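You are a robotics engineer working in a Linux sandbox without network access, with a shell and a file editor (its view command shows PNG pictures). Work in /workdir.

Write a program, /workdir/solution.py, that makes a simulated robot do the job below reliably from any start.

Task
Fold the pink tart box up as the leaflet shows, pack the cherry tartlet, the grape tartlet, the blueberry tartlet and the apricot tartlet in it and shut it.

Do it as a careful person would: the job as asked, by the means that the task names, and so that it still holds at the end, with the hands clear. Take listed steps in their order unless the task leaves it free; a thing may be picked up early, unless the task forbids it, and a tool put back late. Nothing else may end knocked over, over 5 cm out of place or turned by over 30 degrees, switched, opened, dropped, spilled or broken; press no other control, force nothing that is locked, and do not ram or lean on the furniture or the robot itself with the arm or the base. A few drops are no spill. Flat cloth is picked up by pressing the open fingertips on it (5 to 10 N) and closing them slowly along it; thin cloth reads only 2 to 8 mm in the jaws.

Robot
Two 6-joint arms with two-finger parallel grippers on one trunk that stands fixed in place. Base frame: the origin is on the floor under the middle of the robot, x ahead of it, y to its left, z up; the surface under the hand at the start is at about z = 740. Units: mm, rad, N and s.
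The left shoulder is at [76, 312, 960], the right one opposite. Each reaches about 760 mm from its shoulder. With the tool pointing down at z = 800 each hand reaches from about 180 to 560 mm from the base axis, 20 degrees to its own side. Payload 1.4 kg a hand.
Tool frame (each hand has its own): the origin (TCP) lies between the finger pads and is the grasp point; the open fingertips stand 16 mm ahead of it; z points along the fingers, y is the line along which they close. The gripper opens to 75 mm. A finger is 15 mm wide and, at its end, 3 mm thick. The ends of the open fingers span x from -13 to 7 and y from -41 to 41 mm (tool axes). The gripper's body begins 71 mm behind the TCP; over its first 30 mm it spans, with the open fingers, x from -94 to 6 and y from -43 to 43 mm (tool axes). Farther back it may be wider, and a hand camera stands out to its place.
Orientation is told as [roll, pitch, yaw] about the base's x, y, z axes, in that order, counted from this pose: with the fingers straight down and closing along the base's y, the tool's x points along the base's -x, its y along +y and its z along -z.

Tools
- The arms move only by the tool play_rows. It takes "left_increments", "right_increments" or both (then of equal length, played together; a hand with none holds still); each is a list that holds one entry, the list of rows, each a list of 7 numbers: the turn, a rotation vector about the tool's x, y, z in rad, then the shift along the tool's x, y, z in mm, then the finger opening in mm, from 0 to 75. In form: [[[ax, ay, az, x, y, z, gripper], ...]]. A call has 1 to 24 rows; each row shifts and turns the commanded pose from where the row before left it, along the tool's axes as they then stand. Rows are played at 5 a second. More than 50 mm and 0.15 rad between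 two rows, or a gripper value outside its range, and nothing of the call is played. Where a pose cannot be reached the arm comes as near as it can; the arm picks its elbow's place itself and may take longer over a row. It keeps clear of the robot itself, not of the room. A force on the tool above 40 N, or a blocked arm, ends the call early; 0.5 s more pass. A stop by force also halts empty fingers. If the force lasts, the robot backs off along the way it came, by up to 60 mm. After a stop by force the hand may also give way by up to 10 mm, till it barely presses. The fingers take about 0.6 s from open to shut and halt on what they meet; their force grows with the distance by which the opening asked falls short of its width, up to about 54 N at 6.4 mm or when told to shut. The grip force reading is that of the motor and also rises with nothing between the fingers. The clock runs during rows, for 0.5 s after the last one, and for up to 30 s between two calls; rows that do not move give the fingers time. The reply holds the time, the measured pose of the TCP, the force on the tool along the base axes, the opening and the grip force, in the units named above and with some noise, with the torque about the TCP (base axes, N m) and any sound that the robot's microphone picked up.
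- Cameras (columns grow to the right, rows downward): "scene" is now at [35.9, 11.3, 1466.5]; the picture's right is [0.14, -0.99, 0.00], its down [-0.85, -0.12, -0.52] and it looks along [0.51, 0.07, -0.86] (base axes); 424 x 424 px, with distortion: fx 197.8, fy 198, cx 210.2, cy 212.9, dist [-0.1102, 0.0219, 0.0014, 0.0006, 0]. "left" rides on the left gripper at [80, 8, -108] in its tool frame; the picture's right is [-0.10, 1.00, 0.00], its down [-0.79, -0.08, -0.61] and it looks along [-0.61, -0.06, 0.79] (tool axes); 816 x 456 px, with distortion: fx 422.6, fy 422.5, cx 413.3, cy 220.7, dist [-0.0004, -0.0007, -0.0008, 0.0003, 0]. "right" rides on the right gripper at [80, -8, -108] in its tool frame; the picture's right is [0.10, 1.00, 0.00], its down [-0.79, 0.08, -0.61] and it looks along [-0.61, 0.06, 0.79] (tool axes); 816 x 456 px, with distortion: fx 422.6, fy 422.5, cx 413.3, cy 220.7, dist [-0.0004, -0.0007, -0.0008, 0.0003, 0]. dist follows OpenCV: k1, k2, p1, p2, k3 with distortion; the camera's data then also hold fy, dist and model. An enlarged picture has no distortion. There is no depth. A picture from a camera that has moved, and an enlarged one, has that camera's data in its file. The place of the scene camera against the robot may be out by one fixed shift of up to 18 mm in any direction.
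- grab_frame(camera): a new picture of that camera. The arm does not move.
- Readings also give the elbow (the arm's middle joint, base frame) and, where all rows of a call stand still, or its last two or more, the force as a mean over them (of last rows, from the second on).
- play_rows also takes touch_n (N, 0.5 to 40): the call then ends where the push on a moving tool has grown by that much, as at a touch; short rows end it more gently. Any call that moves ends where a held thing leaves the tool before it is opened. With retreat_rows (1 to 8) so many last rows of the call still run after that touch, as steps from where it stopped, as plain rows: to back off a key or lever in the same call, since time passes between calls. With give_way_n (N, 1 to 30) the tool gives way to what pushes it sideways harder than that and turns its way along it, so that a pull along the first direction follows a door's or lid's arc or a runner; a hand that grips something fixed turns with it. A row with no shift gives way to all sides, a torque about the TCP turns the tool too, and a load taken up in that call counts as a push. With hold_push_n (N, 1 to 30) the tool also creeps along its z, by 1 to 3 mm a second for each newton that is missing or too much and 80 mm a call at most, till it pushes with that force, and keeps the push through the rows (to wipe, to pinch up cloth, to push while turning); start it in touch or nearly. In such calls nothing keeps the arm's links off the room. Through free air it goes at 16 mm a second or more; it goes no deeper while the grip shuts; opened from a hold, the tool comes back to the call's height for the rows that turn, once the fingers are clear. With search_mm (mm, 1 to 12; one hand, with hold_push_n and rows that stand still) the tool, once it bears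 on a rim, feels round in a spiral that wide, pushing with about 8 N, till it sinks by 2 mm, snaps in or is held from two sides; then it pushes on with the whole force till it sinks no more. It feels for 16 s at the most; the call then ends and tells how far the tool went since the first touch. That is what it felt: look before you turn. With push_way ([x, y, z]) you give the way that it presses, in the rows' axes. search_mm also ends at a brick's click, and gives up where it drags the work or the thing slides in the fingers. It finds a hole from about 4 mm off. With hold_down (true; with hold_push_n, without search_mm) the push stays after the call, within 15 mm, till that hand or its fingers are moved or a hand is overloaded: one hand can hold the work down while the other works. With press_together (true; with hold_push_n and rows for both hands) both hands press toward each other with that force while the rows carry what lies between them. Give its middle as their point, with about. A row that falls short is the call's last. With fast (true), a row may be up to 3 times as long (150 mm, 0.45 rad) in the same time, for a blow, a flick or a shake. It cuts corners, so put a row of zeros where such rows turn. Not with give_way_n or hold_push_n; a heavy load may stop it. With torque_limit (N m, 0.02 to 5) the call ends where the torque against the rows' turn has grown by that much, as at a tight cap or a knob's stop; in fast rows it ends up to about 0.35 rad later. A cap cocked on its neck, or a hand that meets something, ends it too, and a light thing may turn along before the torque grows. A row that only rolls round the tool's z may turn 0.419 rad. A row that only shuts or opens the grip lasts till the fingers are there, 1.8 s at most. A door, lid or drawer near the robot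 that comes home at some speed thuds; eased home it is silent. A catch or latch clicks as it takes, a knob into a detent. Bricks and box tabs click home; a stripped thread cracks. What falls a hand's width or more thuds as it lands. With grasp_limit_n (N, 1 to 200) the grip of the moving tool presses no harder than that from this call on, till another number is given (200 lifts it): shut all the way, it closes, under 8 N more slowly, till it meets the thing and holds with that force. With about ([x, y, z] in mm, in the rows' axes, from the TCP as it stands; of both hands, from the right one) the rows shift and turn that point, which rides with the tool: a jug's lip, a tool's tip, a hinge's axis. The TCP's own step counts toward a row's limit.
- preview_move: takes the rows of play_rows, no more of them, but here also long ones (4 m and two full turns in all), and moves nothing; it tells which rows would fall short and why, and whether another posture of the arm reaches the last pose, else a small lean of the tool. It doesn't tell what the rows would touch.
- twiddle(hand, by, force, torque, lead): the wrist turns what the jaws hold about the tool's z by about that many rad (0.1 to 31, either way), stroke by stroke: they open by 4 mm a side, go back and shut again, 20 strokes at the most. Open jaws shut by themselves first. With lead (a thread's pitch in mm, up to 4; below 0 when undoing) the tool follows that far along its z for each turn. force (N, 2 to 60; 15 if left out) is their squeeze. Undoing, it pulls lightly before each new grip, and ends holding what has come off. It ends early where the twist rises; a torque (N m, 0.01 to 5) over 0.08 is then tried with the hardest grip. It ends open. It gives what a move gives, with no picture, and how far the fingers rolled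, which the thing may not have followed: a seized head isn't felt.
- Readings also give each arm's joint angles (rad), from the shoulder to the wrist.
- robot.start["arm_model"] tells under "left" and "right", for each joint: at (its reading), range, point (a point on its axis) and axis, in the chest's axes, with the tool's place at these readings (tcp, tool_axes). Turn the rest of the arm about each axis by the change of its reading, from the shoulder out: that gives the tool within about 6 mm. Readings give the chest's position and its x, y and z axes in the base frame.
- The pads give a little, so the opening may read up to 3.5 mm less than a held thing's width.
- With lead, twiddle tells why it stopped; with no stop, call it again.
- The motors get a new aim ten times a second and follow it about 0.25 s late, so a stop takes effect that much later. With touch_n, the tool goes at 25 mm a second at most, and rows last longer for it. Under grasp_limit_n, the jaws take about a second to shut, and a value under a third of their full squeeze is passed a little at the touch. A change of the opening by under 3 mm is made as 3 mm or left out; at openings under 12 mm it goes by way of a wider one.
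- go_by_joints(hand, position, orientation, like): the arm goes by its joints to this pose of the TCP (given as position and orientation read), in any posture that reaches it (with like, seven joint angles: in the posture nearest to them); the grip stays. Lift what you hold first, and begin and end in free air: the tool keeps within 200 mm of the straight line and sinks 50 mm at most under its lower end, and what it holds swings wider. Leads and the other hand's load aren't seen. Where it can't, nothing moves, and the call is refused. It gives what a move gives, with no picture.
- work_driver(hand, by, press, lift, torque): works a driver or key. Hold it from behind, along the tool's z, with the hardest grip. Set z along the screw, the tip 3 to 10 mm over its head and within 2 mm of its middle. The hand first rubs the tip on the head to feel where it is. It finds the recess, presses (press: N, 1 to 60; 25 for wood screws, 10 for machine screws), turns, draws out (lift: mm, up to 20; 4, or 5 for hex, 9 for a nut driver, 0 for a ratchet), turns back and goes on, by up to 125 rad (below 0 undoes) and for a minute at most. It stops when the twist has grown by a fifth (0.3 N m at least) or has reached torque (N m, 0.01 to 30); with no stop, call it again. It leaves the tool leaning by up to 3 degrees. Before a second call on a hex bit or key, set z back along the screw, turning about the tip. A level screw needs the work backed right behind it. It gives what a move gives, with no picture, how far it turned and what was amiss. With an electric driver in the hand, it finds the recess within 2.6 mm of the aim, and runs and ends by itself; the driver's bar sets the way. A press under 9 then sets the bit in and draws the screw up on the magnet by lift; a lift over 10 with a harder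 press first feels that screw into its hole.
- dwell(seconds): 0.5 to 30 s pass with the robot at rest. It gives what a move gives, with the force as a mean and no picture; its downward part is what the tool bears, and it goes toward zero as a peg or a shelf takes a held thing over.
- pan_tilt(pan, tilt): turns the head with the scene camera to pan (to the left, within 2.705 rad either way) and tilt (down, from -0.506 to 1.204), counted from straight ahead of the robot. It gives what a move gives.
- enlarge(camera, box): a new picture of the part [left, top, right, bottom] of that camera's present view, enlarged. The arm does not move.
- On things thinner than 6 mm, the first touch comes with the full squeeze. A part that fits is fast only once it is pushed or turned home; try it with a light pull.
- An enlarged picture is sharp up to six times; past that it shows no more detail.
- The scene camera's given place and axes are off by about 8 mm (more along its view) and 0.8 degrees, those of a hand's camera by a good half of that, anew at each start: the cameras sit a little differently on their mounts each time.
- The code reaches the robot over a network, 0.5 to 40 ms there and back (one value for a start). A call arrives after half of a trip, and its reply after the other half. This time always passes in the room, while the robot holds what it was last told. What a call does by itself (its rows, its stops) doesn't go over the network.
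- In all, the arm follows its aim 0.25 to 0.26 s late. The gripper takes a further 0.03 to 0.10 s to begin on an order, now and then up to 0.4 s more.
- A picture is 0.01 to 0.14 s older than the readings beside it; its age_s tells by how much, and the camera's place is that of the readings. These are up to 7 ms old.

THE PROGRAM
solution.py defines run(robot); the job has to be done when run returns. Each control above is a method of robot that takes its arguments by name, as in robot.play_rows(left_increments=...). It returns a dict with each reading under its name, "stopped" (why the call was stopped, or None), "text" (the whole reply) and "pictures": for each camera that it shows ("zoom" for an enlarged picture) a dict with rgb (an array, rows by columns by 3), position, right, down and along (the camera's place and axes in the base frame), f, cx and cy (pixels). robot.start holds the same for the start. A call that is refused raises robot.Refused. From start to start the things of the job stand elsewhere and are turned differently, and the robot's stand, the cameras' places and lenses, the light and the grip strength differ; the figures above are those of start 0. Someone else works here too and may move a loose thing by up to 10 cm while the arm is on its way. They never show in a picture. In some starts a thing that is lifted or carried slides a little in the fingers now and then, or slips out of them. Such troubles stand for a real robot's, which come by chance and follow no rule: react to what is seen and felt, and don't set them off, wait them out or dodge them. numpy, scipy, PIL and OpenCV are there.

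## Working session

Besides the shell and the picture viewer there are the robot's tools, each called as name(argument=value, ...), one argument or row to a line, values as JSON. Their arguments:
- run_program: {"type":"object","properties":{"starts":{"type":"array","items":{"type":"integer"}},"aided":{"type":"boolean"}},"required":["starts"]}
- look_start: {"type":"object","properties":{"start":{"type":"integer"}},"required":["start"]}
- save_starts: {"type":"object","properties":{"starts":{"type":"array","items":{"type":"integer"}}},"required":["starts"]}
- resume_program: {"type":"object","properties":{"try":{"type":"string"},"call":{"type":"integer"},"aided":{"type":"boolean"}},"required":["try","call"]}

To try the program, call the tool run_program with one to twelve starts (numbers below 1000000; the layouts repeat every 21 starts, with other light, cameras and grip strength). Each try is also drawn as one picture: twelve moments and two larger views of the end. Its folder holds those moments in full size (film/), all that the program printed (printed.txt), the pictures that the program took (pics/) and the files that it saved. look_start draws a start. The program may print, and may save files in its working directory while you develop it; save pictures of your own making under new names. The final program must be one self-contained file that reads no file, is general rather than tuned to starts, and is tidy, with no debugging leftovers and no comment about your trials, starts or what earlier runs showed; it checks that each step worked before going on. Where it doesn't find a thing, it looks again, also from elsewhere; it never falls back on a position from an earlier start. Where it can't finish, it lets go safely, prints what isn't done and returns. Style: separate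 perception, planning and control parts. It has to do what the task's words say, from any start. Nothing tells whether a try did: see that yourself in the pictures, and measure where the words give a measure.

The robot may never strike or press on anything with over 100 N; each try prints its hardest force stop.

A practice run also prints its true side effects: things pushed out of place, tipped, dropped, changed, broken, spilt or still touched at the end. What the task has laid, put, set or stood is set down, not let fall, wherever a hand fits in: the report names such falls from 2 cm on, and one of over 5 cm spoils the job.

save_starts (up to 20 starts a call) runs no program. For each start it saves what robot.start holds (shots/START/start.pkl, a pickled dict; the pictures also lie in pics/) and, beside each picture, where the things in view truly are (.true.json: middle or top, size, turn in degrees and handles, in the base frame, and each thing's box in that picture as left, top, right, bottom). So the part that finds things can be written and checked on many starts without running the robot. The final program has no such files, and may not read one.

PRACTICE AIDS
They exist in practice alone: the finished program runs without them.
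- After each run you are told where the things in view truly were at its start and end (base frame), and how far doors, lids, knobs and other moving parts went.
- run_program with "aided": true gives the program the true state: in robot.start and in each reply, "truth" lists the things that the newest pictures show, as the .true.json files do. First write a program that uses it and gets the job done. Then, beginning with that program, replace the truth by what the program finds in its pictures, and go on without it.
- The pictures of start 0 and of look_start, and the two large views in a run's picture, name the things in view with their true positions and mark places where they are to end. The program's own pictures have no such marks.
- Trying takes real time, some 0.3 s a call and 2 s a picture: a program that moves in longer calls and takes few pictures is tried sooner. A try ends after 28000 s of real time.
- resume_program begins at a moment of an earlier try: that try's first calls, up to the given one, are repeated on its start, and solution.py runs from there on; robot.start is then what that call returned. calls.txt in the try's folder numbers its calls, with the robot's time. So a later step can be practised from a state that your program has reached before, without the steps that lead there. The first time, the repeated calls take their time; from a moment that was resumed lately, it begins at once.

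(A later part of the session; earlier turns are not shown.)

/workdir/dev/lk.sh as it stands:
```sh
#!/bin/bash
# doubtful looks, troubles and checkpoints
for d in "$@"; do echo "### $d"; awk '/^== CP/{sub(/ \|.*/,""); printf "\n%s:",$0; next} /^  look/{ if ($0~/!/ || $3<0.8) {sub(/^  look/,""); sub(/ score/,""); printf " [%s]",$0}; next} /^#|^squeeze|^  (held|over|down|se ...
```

run_program(
  starts=[32,33,35,25,30,28],
  aided=true,
)

```text
start 32: the program ran to its end; ended at 1189 s after 739 calls; force stops 0; side effects: cherry tartlet broken; picture: runs/080_start32/film.png
truly, at the start (base frame, mm): pink tart box middle [360.0, -191.0, 742.0], turned 180.0 degrees; cherry tartlet middle [347.0, 256.0, 762.0], turned 153.0 degrees; pink tart box inside top [360.0, -193.0, 743.0], turned 180.0 degrees; grape tartlet middle [270.0, 295.0, 762.0], turned 176.0 degrees; blueberry tartlet middle [301.0, 167.0, 762.0], turned -161.0 degrees; apricot tartlet middle [225.0, 206.0, 762.0], turned -138.0 degrees; pink tart box front wall middle [360.0, -80.0, 741.0], turned to 0.0 degrees (shut 90.0, open 0.0); pink tart box right front ear middle [254.0, -79.0, 741.0], turned to 0.0 degrees (shut 90.0, open 0.0); pink tart box wall top middle [360.0, -52.0, 741.0], turned to -0.0 degrees (shut 90.0, open 0.0); pink tart box right side middle [254.0, -191.0, 742.0], turned to -0.0 degrees (shut 90.0, open 0.0); pink tart box inner wall middle [360.0, -25.0, 741.0], turned to -0.0 degrees (shut 90.0, open 0.0); pink tart box left front ear middle [466.0, -79.0, 741.0], turned to 0.0 degrees (shut 90.0, open 0.0); pink tart box left side middle [466.0, -191.0, 742.0], turned to -0.0 degrees (shut 90.0, open 0.0); pastry board middle [286.0, 231.0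, 746.0], turned 153.0 degrees; pink tart box back wall middle [360.0, -303.0, 742.0], turned to -0.0 degrees (shut 90.0, open 0.0); pink tart box right back ear middle [254.0, -302.0, 742.0], turned to -0.0 degrees (shut 90.0, open 0.0)
truly, at the end (base frame, mm): pink tart box middle [397.0, -118.0, 741.0], turned 179.0 degrees; blueberry tartlet middle [364.0, -154.0, 753.0], turned 147.0 degrees; apricot tartlet middle [432.0, -157.0, 753.0], turned -113.0 degrees; pastry board middle [285.0, 231.0, 746.0], turned 153.0 degrees; pink tart box right back ear middle [342.0, -201.0, 766.0], turned to 89.4 degrees (shut 90.0, open 0.0); pink tart box back wall middle [396.0, -206.0, 766.0], turned to 87.6 degrees (shut 90.0, open 0.0); pink tart box left back ear middle [451.0, -202.0, 766.0], turned to 89.5 degrees (shut 90.0, open 0.0); pink tart box right lid wing middle [321.0, -122.0, 768.0], turned to 94.2 degrees (shut 90.0, open 0.0); pink tart box right side middle [316.0, -118.0, 766.0], turned to 90.1 degrees (shut 90.0, open 0.0); pink tart box lid middle [397.0, -126.0, 787.0], turned to 94.7 degrees (shut 90.0, open 0.0); pink tart box left lid wing middle [474.0, -124.0, 768.0], turned to 89.6 degrees (shut 90.0, open 0.0); pink tart box left side middle [479.0, -119.0, 766.0], turned to 89.6 degrees (shut 90.0, open 0.0); pink tart box right front ear middle [346.0, -35.0, 766.0], turned to 89.6 degrees (shut 90.0, open 0.0); pink tart box wall top middle [398.0, -35.0, 791.0], turned to 88.9 degrees (shut 90.0, open 0.0)
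truly, parts that move: pink tart box front wall turns from 90 (shut) to 0 (open) degrees: 0 at the start, 0 to 90.8 on the way, 89.4 at the end; pink tart box right front ear turns from 90 (shut) to 0 (open) degrees: 0 at the start, -77.1 to 155 on the way, 89.6 at the end; pink tart box wall top turns from 90 (shut) to 0 (open) degrees: -0 at the start, -0.2 to 98.2 on the way, 88.9 at the end; pink tart box right side turns from 90 (shut) to 0 (open) degrees: -0 at the start, -0 to 160.4 on the way, 90.1 at the end; pink tart box inner wall turns from 90 (shut) to 0 (open) degrees: -0 at the start, -0 to 110.9 on the way, 90.3 at the end; pink tart box left front ear turns from 90 (shut) to 0 (open) degrees: 0 at the start, -27.8 to 155.5 on the way, 89.6 at the end; pink tart box left side turns from 90 (shut) to 0 (open) degrees: -0 at the start, -0 to 146.2 on the way, 89.6 at the end; pink tart box back wall turns from 90 (shut) to 0 (open) degrees: -0 at the start, -1 to 90.5 on the way, 87.6 at the end

start 33: the program ran to its end; ended at 1171 s after 713 calls; force stops 2, the hardest at 40 N; side effects: none; picture: runs/080_start33/film.png
truly, at the start (base frame, mm): pink tart box middle [510.0, -142.0, 742.0], turned 180.0 degrees; cherry tartlet middle [628.0, 162.0, 762.0], turned 96.0 degrees; pink tart box inside top [510.0, -143.0, 743.0], turned 180.0 degrees; grape tartlet middle [619.0, 248.0, 762.0], turned 119.0 degrees; blueberry tartlet middle [528.0, 151.0, 762.0], turned 142.0 degrees; apricot tartlet middle [519.0, 237.0, 762.0], turned 165.0 degrees; pink tart box right front ear middle [404.0, -29.0, 741.0], turned to 0.0 degrees (shut 90.0, open 0.0); pink tart box right side middle [404.0, -141.0, 742.0], turned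 to -0.0 degrees (shut 90.0, open 0.0); pink tart box right back ear middle [404.0, -252.0, 742.0], turned to -0.0 degrees (shut 90.0, open 0.0); pink tart box front wall middle [510.0, -30.0, 741.0], turned to 0.0 degrees (shut 90.0, open 0.0); pink tart box wall top middle [510.0, -2.0, 741.0], turned to -0.0 degrees (shut 90.0, open 0.0); pink tart box inner wall middle [510.0, 25.0, 741.0], turned to -0.0 degrees (shut 90.0, open 0.0); pink tart box back wall middle [510.0, -253.0, 742.0], turned to -0.0 degrees (shut 90.0, open 0.0); pink tart box right lid wing middle [414.0, -362.0, 741.0], turned to 0.0 degrees (shut 90.0, open 0.0); pink tart box left front ear middle [616.0, -29.0, 741.0], turned to 0.0 degrees (shut 90.0, open 0.0); pink tart box left side middle [616.0, -142.0, 742.0], turned to -0.0 degrees (shut 90.0, open 0.0)
truly, at the end (base frame, mm): pink tart box middle [373.0, -136.0, 741.0], turned 179.0 degrees; pink tart box inside top [373.0, -137.0, 743.0], turned 179.0 degrees; blueberry tartlet middle [342.0, -172.0, 753.0], turned 57.0 degrees; apricot tartlet middle [408.0, -175.0, 753.0], turned 131.0 degrees; pink tart box right back ear middle [318.0, -218.0, 765.0], turned to 89.5 degrees (shut 90.0, open 0.0); pink tart box back wall middle [371.0, -223.0, 766.0], turned to 87.6 degrees (shut 90.0, open 0.0); pink tart box left back ear middle [426.0, -220.0, 766.0], turned to 89.5 degrees (shut 90.0, open 0.0); pink tart box right lid wing middle [297.0, -139.0, 768.0], turned to 95.8 degrees (shut 90.0, open 0.0); pink tart box right side middle [291.0, -135.0, 766.0], turned to 91.1 degrees (shut 90.0, open 0.0); pink tart box lid middle [372.0, -143.0, 787.0], turned to 94.7 degrees (shut 90.0, open 0.0); pink tart box left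 lid wing middle [449.0, -141.0, 768.0], turned to 90.1 degrees (shut 90.0, open 0.0); pink tart box left side middle [454.0, -137.0, 766.0], turned to 89.6 degrees (shut 90.0, open 0.0); pink tart box wall top middle [374.0, -52.0, 790.0], turned to 90.6 degrees (shut 90.0, open 0.0); pink tart box lid flap middle [374.0, -61.0, 764.0], turned to 85.0 degrees (shut 90.0, open 0.0); pink tart box inner wall middle [374.0, -56.0, 766.0], turned to 88.5 degrees (shut 90.0, open 0.0)
truly, parts that move: pink tart box right front ear turns from 90 (shut) to 0 (open) degrees: 0 at the start, -78.9 to 159.6 on the way, 89.6 at the end; pink tart box right side turns from 90 (shut) to 0 (open) degrees: -0 at the start, -0 to 161.2 on the way, 91.1 at the end; pink tart box right back ear turns from 90 (shut) to 0 (open) degrees: -0 at the start, -78.9 to 153.1 on the way, 89.5 at the end; pink tart box front wall turns from 90 (shut) to 0 (open) degrees: 0 at the start, -1.1 to 91.3 on the way, 89.4 at the end; pink tart box wall top turns from 90 (shut) to 0 (open) degrees: -0 at the start, -0.2 to 98.3 on the way, 90.6 at the end; pink tart box inner wall turns from 90 (shut) to 0 (open) degrees: -0 at the start, -0 to 110.5 on the way, 88.5 at the end; pink tart box back wall turns from 90 (shut) to 0 (open) degrees: -0 at the start, -0.6 to 90.5 on the way, 87.6 at the end; pink tart box right lid wing turns from 90 (shut) to 0 (open) degrees: 0 at the start, 0 to 167.2 on the way, 95.8 at the end

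start 35: the program ran to its end; ended at 459 s after 248 calls; force stops 0; side effects: none; picture: runs/080_start35/film.png
truly, at the start (base frame, mm): pink tart box middle [410.0, -241.0, 742.0], turned 180.0 degrees; cherry tartlet middle [373.0, 181.0, 762.0], turned 164.0 degrees; pink tart box inside top [410.0, -243.0, 743.0], turned 180.0 degrees; grape tartlet middle [290.0, 205.0, 762.0], turned -173.0 degrees; blueberry tartlet middle [345.0, 85.0, 762.0], turned -150.0 degrees; apricot tartlet middle [262.0, 109.0, 762.0], turned -127.0 degrees; pink tart box right front ear middle [304.0, -129.0, 741.0], turned to 0.0 degrees (shut 90.0, open 0.0); pink tart box right side middle [304.0, -241.0, 742.0], turned to -0.0 degrees (shut 90.0, open 0.0); pastry board middle [317.0, 145.0, 746.0], turned 164.0 degrees; pink tart box front wall middle [410.0, -130.0, 741.0], turned to 0.0 degrees (shut 90.0, open 0.0); pink tart box wall top middle [410.0, -102.0, 741.0], turned to -0.0 degrees (shut 90.0, open 0.0); pink tart box inner wall middle [410.0, -75.0, 741.0], turned to -0.0 degrees (shut 90.0, open 0.0); pink tart box right back ear middle [304.0, -352.0, 742.0], turned to -0.0 degrees (shut 90.0, open 0.0); pink tart box left front ear middle [516.0, -129.0, 741.0], turned to 0.0 degrees (shut 90.0, open 0.0); pink tart box back wall middle [410.0, -353.0, 742.0], turned to -0.0 degrees (shut 90.0, open 0.0); pink tart box left side middle [516.0, -242.0, 742.0], turned to -0.0 degrees (shut 90.0, open 0.0)
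truly, at the end (base frame, mm): pink tart box middle [392.0, -178.0, 742.0], turned -178.0 degrees; cherry tartlet middle [373.0, 181.0, 762.0], turned 164.0 degrees; pink tart box inside top [392.0, -179.0, 743.0], turned -178.0 degrees; grape tartlet middle [290.0, 205.0, 762.0], turned -173.0 degrees; blueberry tartlet middle [345.0, 85.0, 762.0], turned -150.0 degrees; apricot tartlet middle [262.0, 109.0, 762.0], turned -127.0 degrees; pink tart box right lid wing middle [305.0, -402.0, 742.0], turned to 0.1 degrees (shut 90.0, open 0.0); pink tart box right back ear middle [305.0, -291.0, 765.0], turned to -17.3 degrees (shut 90.0, open 0.0); pink tart box lid middle [401.0, -395.0, 741.0], turned to 0.0 degrees (shut 90.0, open 0.0); pink tart box lid flap middle [405.0, -496.0, 741.0], turned to 0.0 degrees (shut 90.0, open 0.0); pink tart box back wall middle [396.0, -289.0, 742.0], turned to -0.0 degrees (shut 90.0, open 0.0); pink tart box right side middle [309.0, -181.0, 766.0], turned to 85.9 degrees (shut 90.0, open 0.0); pink tart box left lid wing middle [497.0, -394.0, 742.0], turned to 0.0 degrees (shut 90.0, open 0.0); pink tart box left back ear middle [482.0, -285.0, 766.0], turned to -3.5 degrees (shut 90.0, open 0.0); pastry board middle [317.0, 145.0, 746.0], turned 164.0 degrees; pink tart box right front ear middle [284.0, -77.0, 765.0], turned to -43.3 degrees (shut 90.0, open 0.0)
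truly, parts that move: pink tart box right front ear turns from 90 (shut) to 0 (open) degrees: 0 at the start, -78.9 to 0 on the way, -43.3 at the end; pink tart box right side turns from 90 (shut) to 0 (open) degrees: -0 at the start, -0 to 161.6 on the way, 85.9 at the end; pink tart box front wall turns from 90 (shut) to 0 (open) degrees: 0 at the start, 0 to 0.2 on the way, 0 at the end; pink tart box wall top turns from 90 (shut) to 0 (open) degrees: -0 at the start, -0.2 to -0 on the way, -0.1 at the end; pink tart box inner wall turns from 90 (shut) to 0 (open) degrees: -0 at the start, -0 to 0.2 on the way, 0.1 at the end; pink tart box right back ear turns from 90 (shut) to 0 (open) degrees: -0 at the start, -78.9 to 0.1 on the way, -17.3 at the end; pink tart box left front ear turns from 90 (shut) to 0 (open) degrees: 0 at the start, -18.5 to 160.5 on the way, 91.1 at the end; pink tart box back wall turns from 90 (shut) to 0 (open) degrees: -0 at the start, -0.4 to 0.1 on the way, -0 at the end

start 25: the program ran to its end; ended at 1106 s after 681 calls; force stops 1, the hardest at 40 N; side effects: none; picture: runs/080_start25/film.png
truly, at the start (base frame, mm): pink tart box middle [410.0, -241.0, 742.0], turned 180.0 degrees; cherry tartlet middle [407.0, 191.0, 762.0], turned 151.0 degrees; pink tart box inside top [410.0, -243.0, 743.0], turned 180.0 degrees; grape tartlet middle [332.0, 232.0, 762.0], turned 174.0 degrees; blueberry tartlet middle [359.0, 103.0, 762.0], turned -163.0 degrees; apricot tartlet middle [284.0, 145.0, 762.0], turned -140.0 degrees; pastry board middle [345.0, 168.0, 746.0], turned 151.0 degrees; pink tart box right front ear middle [304.0, -129.0, 741.0], turned to 0.0 degrees (shut 90.0, open 0.0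); pink tart box right side middle [304.0, -241.0, 742.0], turned to -0.0 degrees (shut 90.0, open 0.0); pink tart box front wall middle [410.0, -130.0, 741.0], turned to 0.0 degrees (shut 90.0, open 0.0); pink tart box wall top middle [410.0, -102.0, 741.0], turned to -0.0 degrees (shut 90.0, open 0.0); pink tart box inner wall middle [410.0, -75.0, 741.0], turned to -0.0 degrees (shut 90.0, open 0.0); pink tart box left front ear middle [516.0, -129.0, 741.0], turned to 0.0 degrees (shut 90.0, open 0.0); pink tart box right back ear middle [304.0, -352.0, 742.0], turned to -0.0 degrees (shut 90.0, open 0.0); pink tart box left side middle [516.0, -242.0, 742.0], turned to -0.0 degrees (shut 90.0, open 0.0); pink tart box back wall middle [410.0, -353.0, 742.0], turned to -0.0 degrees (shut 90.0, open 0.0)
truly, at the end (base frame, mm): pink tart box middle [383.0, -122.0, 741.0], turned 179.0 degrees; blueberry tartlet middle [352.0, -162.0, 753.0], turned 130.0 degrees; apricot tartlet middle [418.0, -162.0, 753.0], turned -122.0 degrees; pink tart box right back ear middle [328.0, -205.0, 766.0], turned to 89.4 degrees (shut 90.0, open 0.0); pink tart box back wall middle [382.0, -210.0, 766.0], turned to 87.6 degrees (shut 90.0, open 0.0); pastry board middle [345.0, 168.0, 746.0], turned 151.0 degrees; pink tart box left back ear middle [436.0, -207.0, 766.0], turned to 89.4 degrees (shut 90.0, open 0.0); pink tart box right lid wing middle [307.0, -126.0, 768.0], turned to 92.1 degrees (shut 90.0, open 0.0); pink tart box right side middle [302.0, -121.0, 766.0], turned to 90.2 degrees (shut 90.0, open 0.0); pink tart box lid middle [383.0, -130.0, 787.0], turned to 94.8 degrees (shut 90.0, open 0.0); pink tart box left lid wing middle [460.0, -128.0, 768.0],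 turned to 90.1 degrees (shut 90.0, open 0.0); pink tart box left side middle [465.0, -123.0, 766.0], turned to 89.6 degrees (shut 90.0, open 0.0); pink tart box right front ear middle [332.0, -38.0, 766.0], turned to 89.6 degrees (shut 90.0, open 0.0)
truly, parts that move: pink tart box right front ear turns from 90 (shut) to 0 (open) degrees: 0 at the start, -76.6 to 153.8 on the way, 89.6 at the end; pink tart box right side turns from 90 (shut) to 0 (open) degrees: -0 at the start, -0 to 160.2 on the way, 90.2 at the end; pink tart box front wall turns from 90 (shut) to 0 (open) degrees: 0 at the start, 0 to 91.1 on the way, 89.4 at the end; pink tart box wall top turns from 90 (shut) to 0 (open) degrees: -0 at the start, -0.2 to 98.4 on the way, 90.4 at the end; pink tart box inner wall turns from 90 (shut) to 0 (open) degrees: -0 at the start, -0 to 110.6 on the way, 88.8 at the end; pink tart box left front ear turns from 90 (shut) to 0 (open) degrees: 0 at the start, -17.9 to 156.9 on the way, 89.6 at the end; pink tart box right back ear turns from 90 (shut) to 0 (open) degrees: -0 at the start, -76.5 to 151.5 on the way, 89.4 at the end; pink tart box left side turns from 90 (shut) to 0 (open) degrees: -0 at the start, -0 to 142.6 on the way, 89.6 at the end

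start 30: the program ran to its end; ended at 1270 s after 786 calls; force stops 0; side effects: none; picture: runs/080_start30/film.png
truly, at the start (base frame, mm): pink tart box middle [460.0, -91.0, 742.0], turned 180.0 degrees; cherry tartlet middle [421.0, 183.0, 762.0], turned 53.0 degrees; pink tart box inside top [460.0, -93.0, 743.0], turned 180.0 degrees; grape tartlet middle [473.0, 251.0, 762.0], turned 76.0 degrees; blueberry tartlet middle [342.0, 244.0, 762.0], turned 99.0 degrees; apricot tartlet middle [394.0, 312.0, 762.0], turned 122.0 degrees; pastry board middle [407.0, 248.0, 746.0], turned 53.0 degrees; pink tart box right side middle [354.0, -91.0, 742.0], turned to -0.0 degrees (shut 90.0, open 0.0); pink tart box inner wall middle [460.0, 75.0, 741.0], turned to -0.0 degrees (shut 90.0, open 0.0); pink tart box right front ear middle [354.0, 21.0, 741.0], turned to 0.0 degrees (shut 90.0, open 0.0); pink tart box wall top middle [460.0, 48.0, 741.0], turned to -0.0 degrees (shut 90.0, open 0.0); pink tart box right back ear middle [354.0, -202.0, 742.0], turned to -0.0 degrees (shut 90.0, open 0.0); pink tart box front wall middle [460.0, 20.0, 741.0], turned to 0.0 degrees (shut 90.0, open 0.0); pink tart box back wall middle [460.0, -203.0, 742.0], turned to -0.0 degrees (shut 90.0, open 0.0); pink tart box left front ear middle [566.0, 21.0, 741.0], turned to 0.0 degrees (shut 90.0, open 0.0); pink tart box right lid wing middle [364.0, -312.0, 741.0], turned to 0.0 degrees (shut 90.0, open 0.0)
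truly, at the end (base frame, mm): pink tart box middle [396.0, 36.0, 741.0], turned -176.0 degrees; cherry tartlet middle [421.0, 60.0, 753.0], turned -1.0 degrees; pink tart box inside top [396.0, 34.0, 743.0], turned -176.0 degrees; grape tartlet middle [354.0, 62.0, 753.0], turned 82.0 degrees; blueberry tartlet middle [368.0, -6.0, 753.0], turned 13.0 degrees; apricot tartlet middle [442.0, 1.0, 753.0], turned 87.0 degrees; pastry board middle [408.0, 251.0, 746.0], turned 53.0 degrees; pink tart box wall top middle [390.0, 119.0, 791.0], turned to 90.2 degrees (shut 90.0, open 0.0); pink tart box front wall middle [390.0, 122.0, 766.0], turned to 89.4 degrees (shut 90.0, open 0.0); pink tart box inner wall middle [390.0, 115.0, 766.0], turned to 89.0 degrees (shut 90.0, open 0.0); pink tart box right lid wing middle [324.0, -41.0, 856.0], turned to 91.6 degrees (shut 90.0, open 0.0); pink tart box lid middle [402.0, -55.0, 858.0], turned to 55.0 degrees (shut 90.0, open 0.0); pink tart box right back ear middle [347.0, -52.0, 766.0], turned to 87.2 degrees (shut 90.0, open 0.0); pink tart box back wall middle [402.0, -65.0, 761.0], turned to 52.9 degrees (shut 90.0, open 0.0); pink tart box lid flap middle [399.0, -18.0, 952.0], turned to 17.9 degrees (shut 90.0, open 0.0); pink tart box right side middle [314.0, 30.0, 766.0], turned to 90.0 degrees (shut 90.0, open 0.0)
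truly, parts that move: pink tart box right side turns from 90 (shut) to 0 (open) degrees: -0 at the start, -0 to 161.8 on the way, 90 at the end; pink tart box inner wall turns from 90 (shut) to 0 (open) degrees: -0 at the start, -0 to 110.6 on the way, 89 at the end; pink tart box right front ear turns from 90 (shut) to 0 (open) degrees: 0 at the start, -78.9 to 154.4 on the way, 89.6 at the end; pink tart box wall top turns from 90 (shut) to 0 (open) degrees: -0 at the start, -0.2 to 98.6 on the way, 90.2 at the end; pink tart box right back ear turns from 90 (shut) to 0 (open) degrees: -0 at the start, -78.9 to 155.1 on the way, 87.2 at the end; pink tart box front wall turns from 90 (shut) to 0 (open) degrees: 0 at the start, -0.2 to 91.3 on the way, 89.4 at the end; pink tart box back wall turns from 90 (shut) to 0 (open) degrees: -0 at the start, -0.9 to 90.5 on the way, 52.9 at the end; pink tart box left front ear turns from 90 (shut) to 0 (open) degrees: 0 at the start, -15.9 to 154.5 on the way, 89.6 at the end

start 28: the program ran to its end; ended at 1158 s after 711 calls; force stops 0; side effects: none; picture: runs/080_start28/film.png
truly, at the start (base frame, mm): pink tart box middle [360.0, -191.0, 742.0], turned 180.0 degrees; cherry tartlet middle [369.0, 180.0, 762.0], turned 80.0 degrees; pink tart box inside top [360.0, -193.0, 743.0], turned 180.0 degrees; grape tartlet middle [383.0, 265.0, 762.0], turned 103.0 degrees; blueberry tartlet middle [270.0, 197.0, 762.0], turned 126.0 degrees; apricot tartlet middle [285.0, 282.0, 762.0], turned 149.0 degrees; pink tart box right front ear middle [254.0, -79.0, 741.0], turned to 0.0 degrees (shut 90.0, open 0.0); pink tart box front wall middle [360.0, -80.0, 741.0], turned to 0.0 degrees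 (shut 90.0, open 0.0); pink tart box wall top middle [360.0, -52.0, 741.0], turned to -0.0 degrees (shut 90.0, open 0.0); pink tart box inner wall middle [360.0, -25.0, 741.0], turned to -0.0 degrees (shut 90.0, open 0.0); pink tart box right side middle [254.0, -191.0, 742.0], turned to -0.0 degrees (shut 90.0, open 0.0); pastry board middle [327.0, 231.0, 746.0], turned 80.0 degrees; pink tart box left front ear middle [466.0, -79.0, 741.0], turned to 0.0 degrees (shut 90.0, open 0.0); pink tart box right back ear middle [254.0, -302.0, 742.0], turned to -0.0 degrees (shut 90.0, open 0.0); pink tart box left side middle [466.0, -191.0, 742.0], turned to -0.0 degrees (shut 90.0, open 0.0); pink tart box back wall middle [360.0, -303.0, 742.0], turned to -0.0 degrees (shut 90.0, open 0.0)
truly, at the end (base frame, mm): pink tart box middle [371.0, -129.0, 741.0], turned 179.0 degrees; blueberry tartlet middle [340.0, -164.0, 753.0], turned 85.0 degrees; apricot tartlet middle [410.0, -171.0, 753.0], turned 161.0 degrees; pink tart box right back ear middle [315.0, -212.0, 766.0], turned to 89.4 degrees (shut 90.0, open 0.0); pastry board middle [327.0, 231.0, 746.0], turned 80.0 degrees; pink tart box back wall middle [369.0, -217.0, 766.0], turned to 87.6 degrees (shut 90.0, open 0.0); pink tart box left back ear middle [423.0, -214.0, 766.0], turned to 89.5 degrees (shut 90.0, open 0.0); pink tart box right lid wing middle [296.0, -133.0, 768.0], turned to 96.4 degrees (shut 90.0, open 0.0); pink tart box right side middle [289.0, -128.0, 766.0], turned to 90.2 degrees (shut 90.0, open 0.0); pink tart box lid middle [371.0, -136.0, 787.0], turned to 94.7 degrees (shut 90.0, open 0.0); pink tart box left lid wing middle [448.0, -135.0, 768.0], turned to 90.0 degrees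 (shut 90.0, open 0.0); pink tart box left side middle [452.0, -131.0, 766.0], turned to 89.6 degrees (shut 90.0, open 0.0); pink tart box wall top middle [372.0, -46.0, 791.0], turned to 90.3 degrees (shut 90.0, open 0.0); pink tart box lid flap middle [372.0, -54.0, 764.0], turned to 85.0 degrees (shut 90.0, open 0.0); pink tart box inner wall middle [372.0, -50.0, 766.0], turned to 88.9 degrees (shut 90.0, open 0.0); box leaflet middle [642.0, -295.0, 873.0], turned -93.0 degrees
truly, parts that move: pink tart box right front ear turns from 90 (shut) to 0 (open) degrees: 0 at the start, -78.9 to 156.2 on the way, 89.6 at the end; pink tart box front wall turns from 90 (shut) to 0 (open) degrees: 0 at the start, -1.1 to 91.1 on the way, 89.4 at the end; pink tart box wall top turns from 90 (shut) to 0 (open) degrees: -0 at the start, -0.2 to 98.4 on the way, 90.3 at the end; pink tart box inner wall turns from 90 (shut) to 0 (open) degrees: -0 at the start, -0 to 111.3 on the way, 88.9 at the end; pink tart box right side turns from 90 (shut) to 0 (open) degrees: -0 at the start, -0 to 161.5 on the way, 90.2 at the end; pink tart box left front ear turns from 90 (shut) to 0 (open) degrees: 0 at the start, -25.9 to 154.6 on the way, 89.6 at the end; pink tart box right back ear turns from 90 (shut) to 0 (open) degrees: -0 at the start, -78.9 to 153.1 on the way, 89.4 at the end; pink tart box left side turns from 90 (shut) to 0 (open) degrees: -0 at the start, -0 to 145.7 on the way, 89.6 at the end
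```

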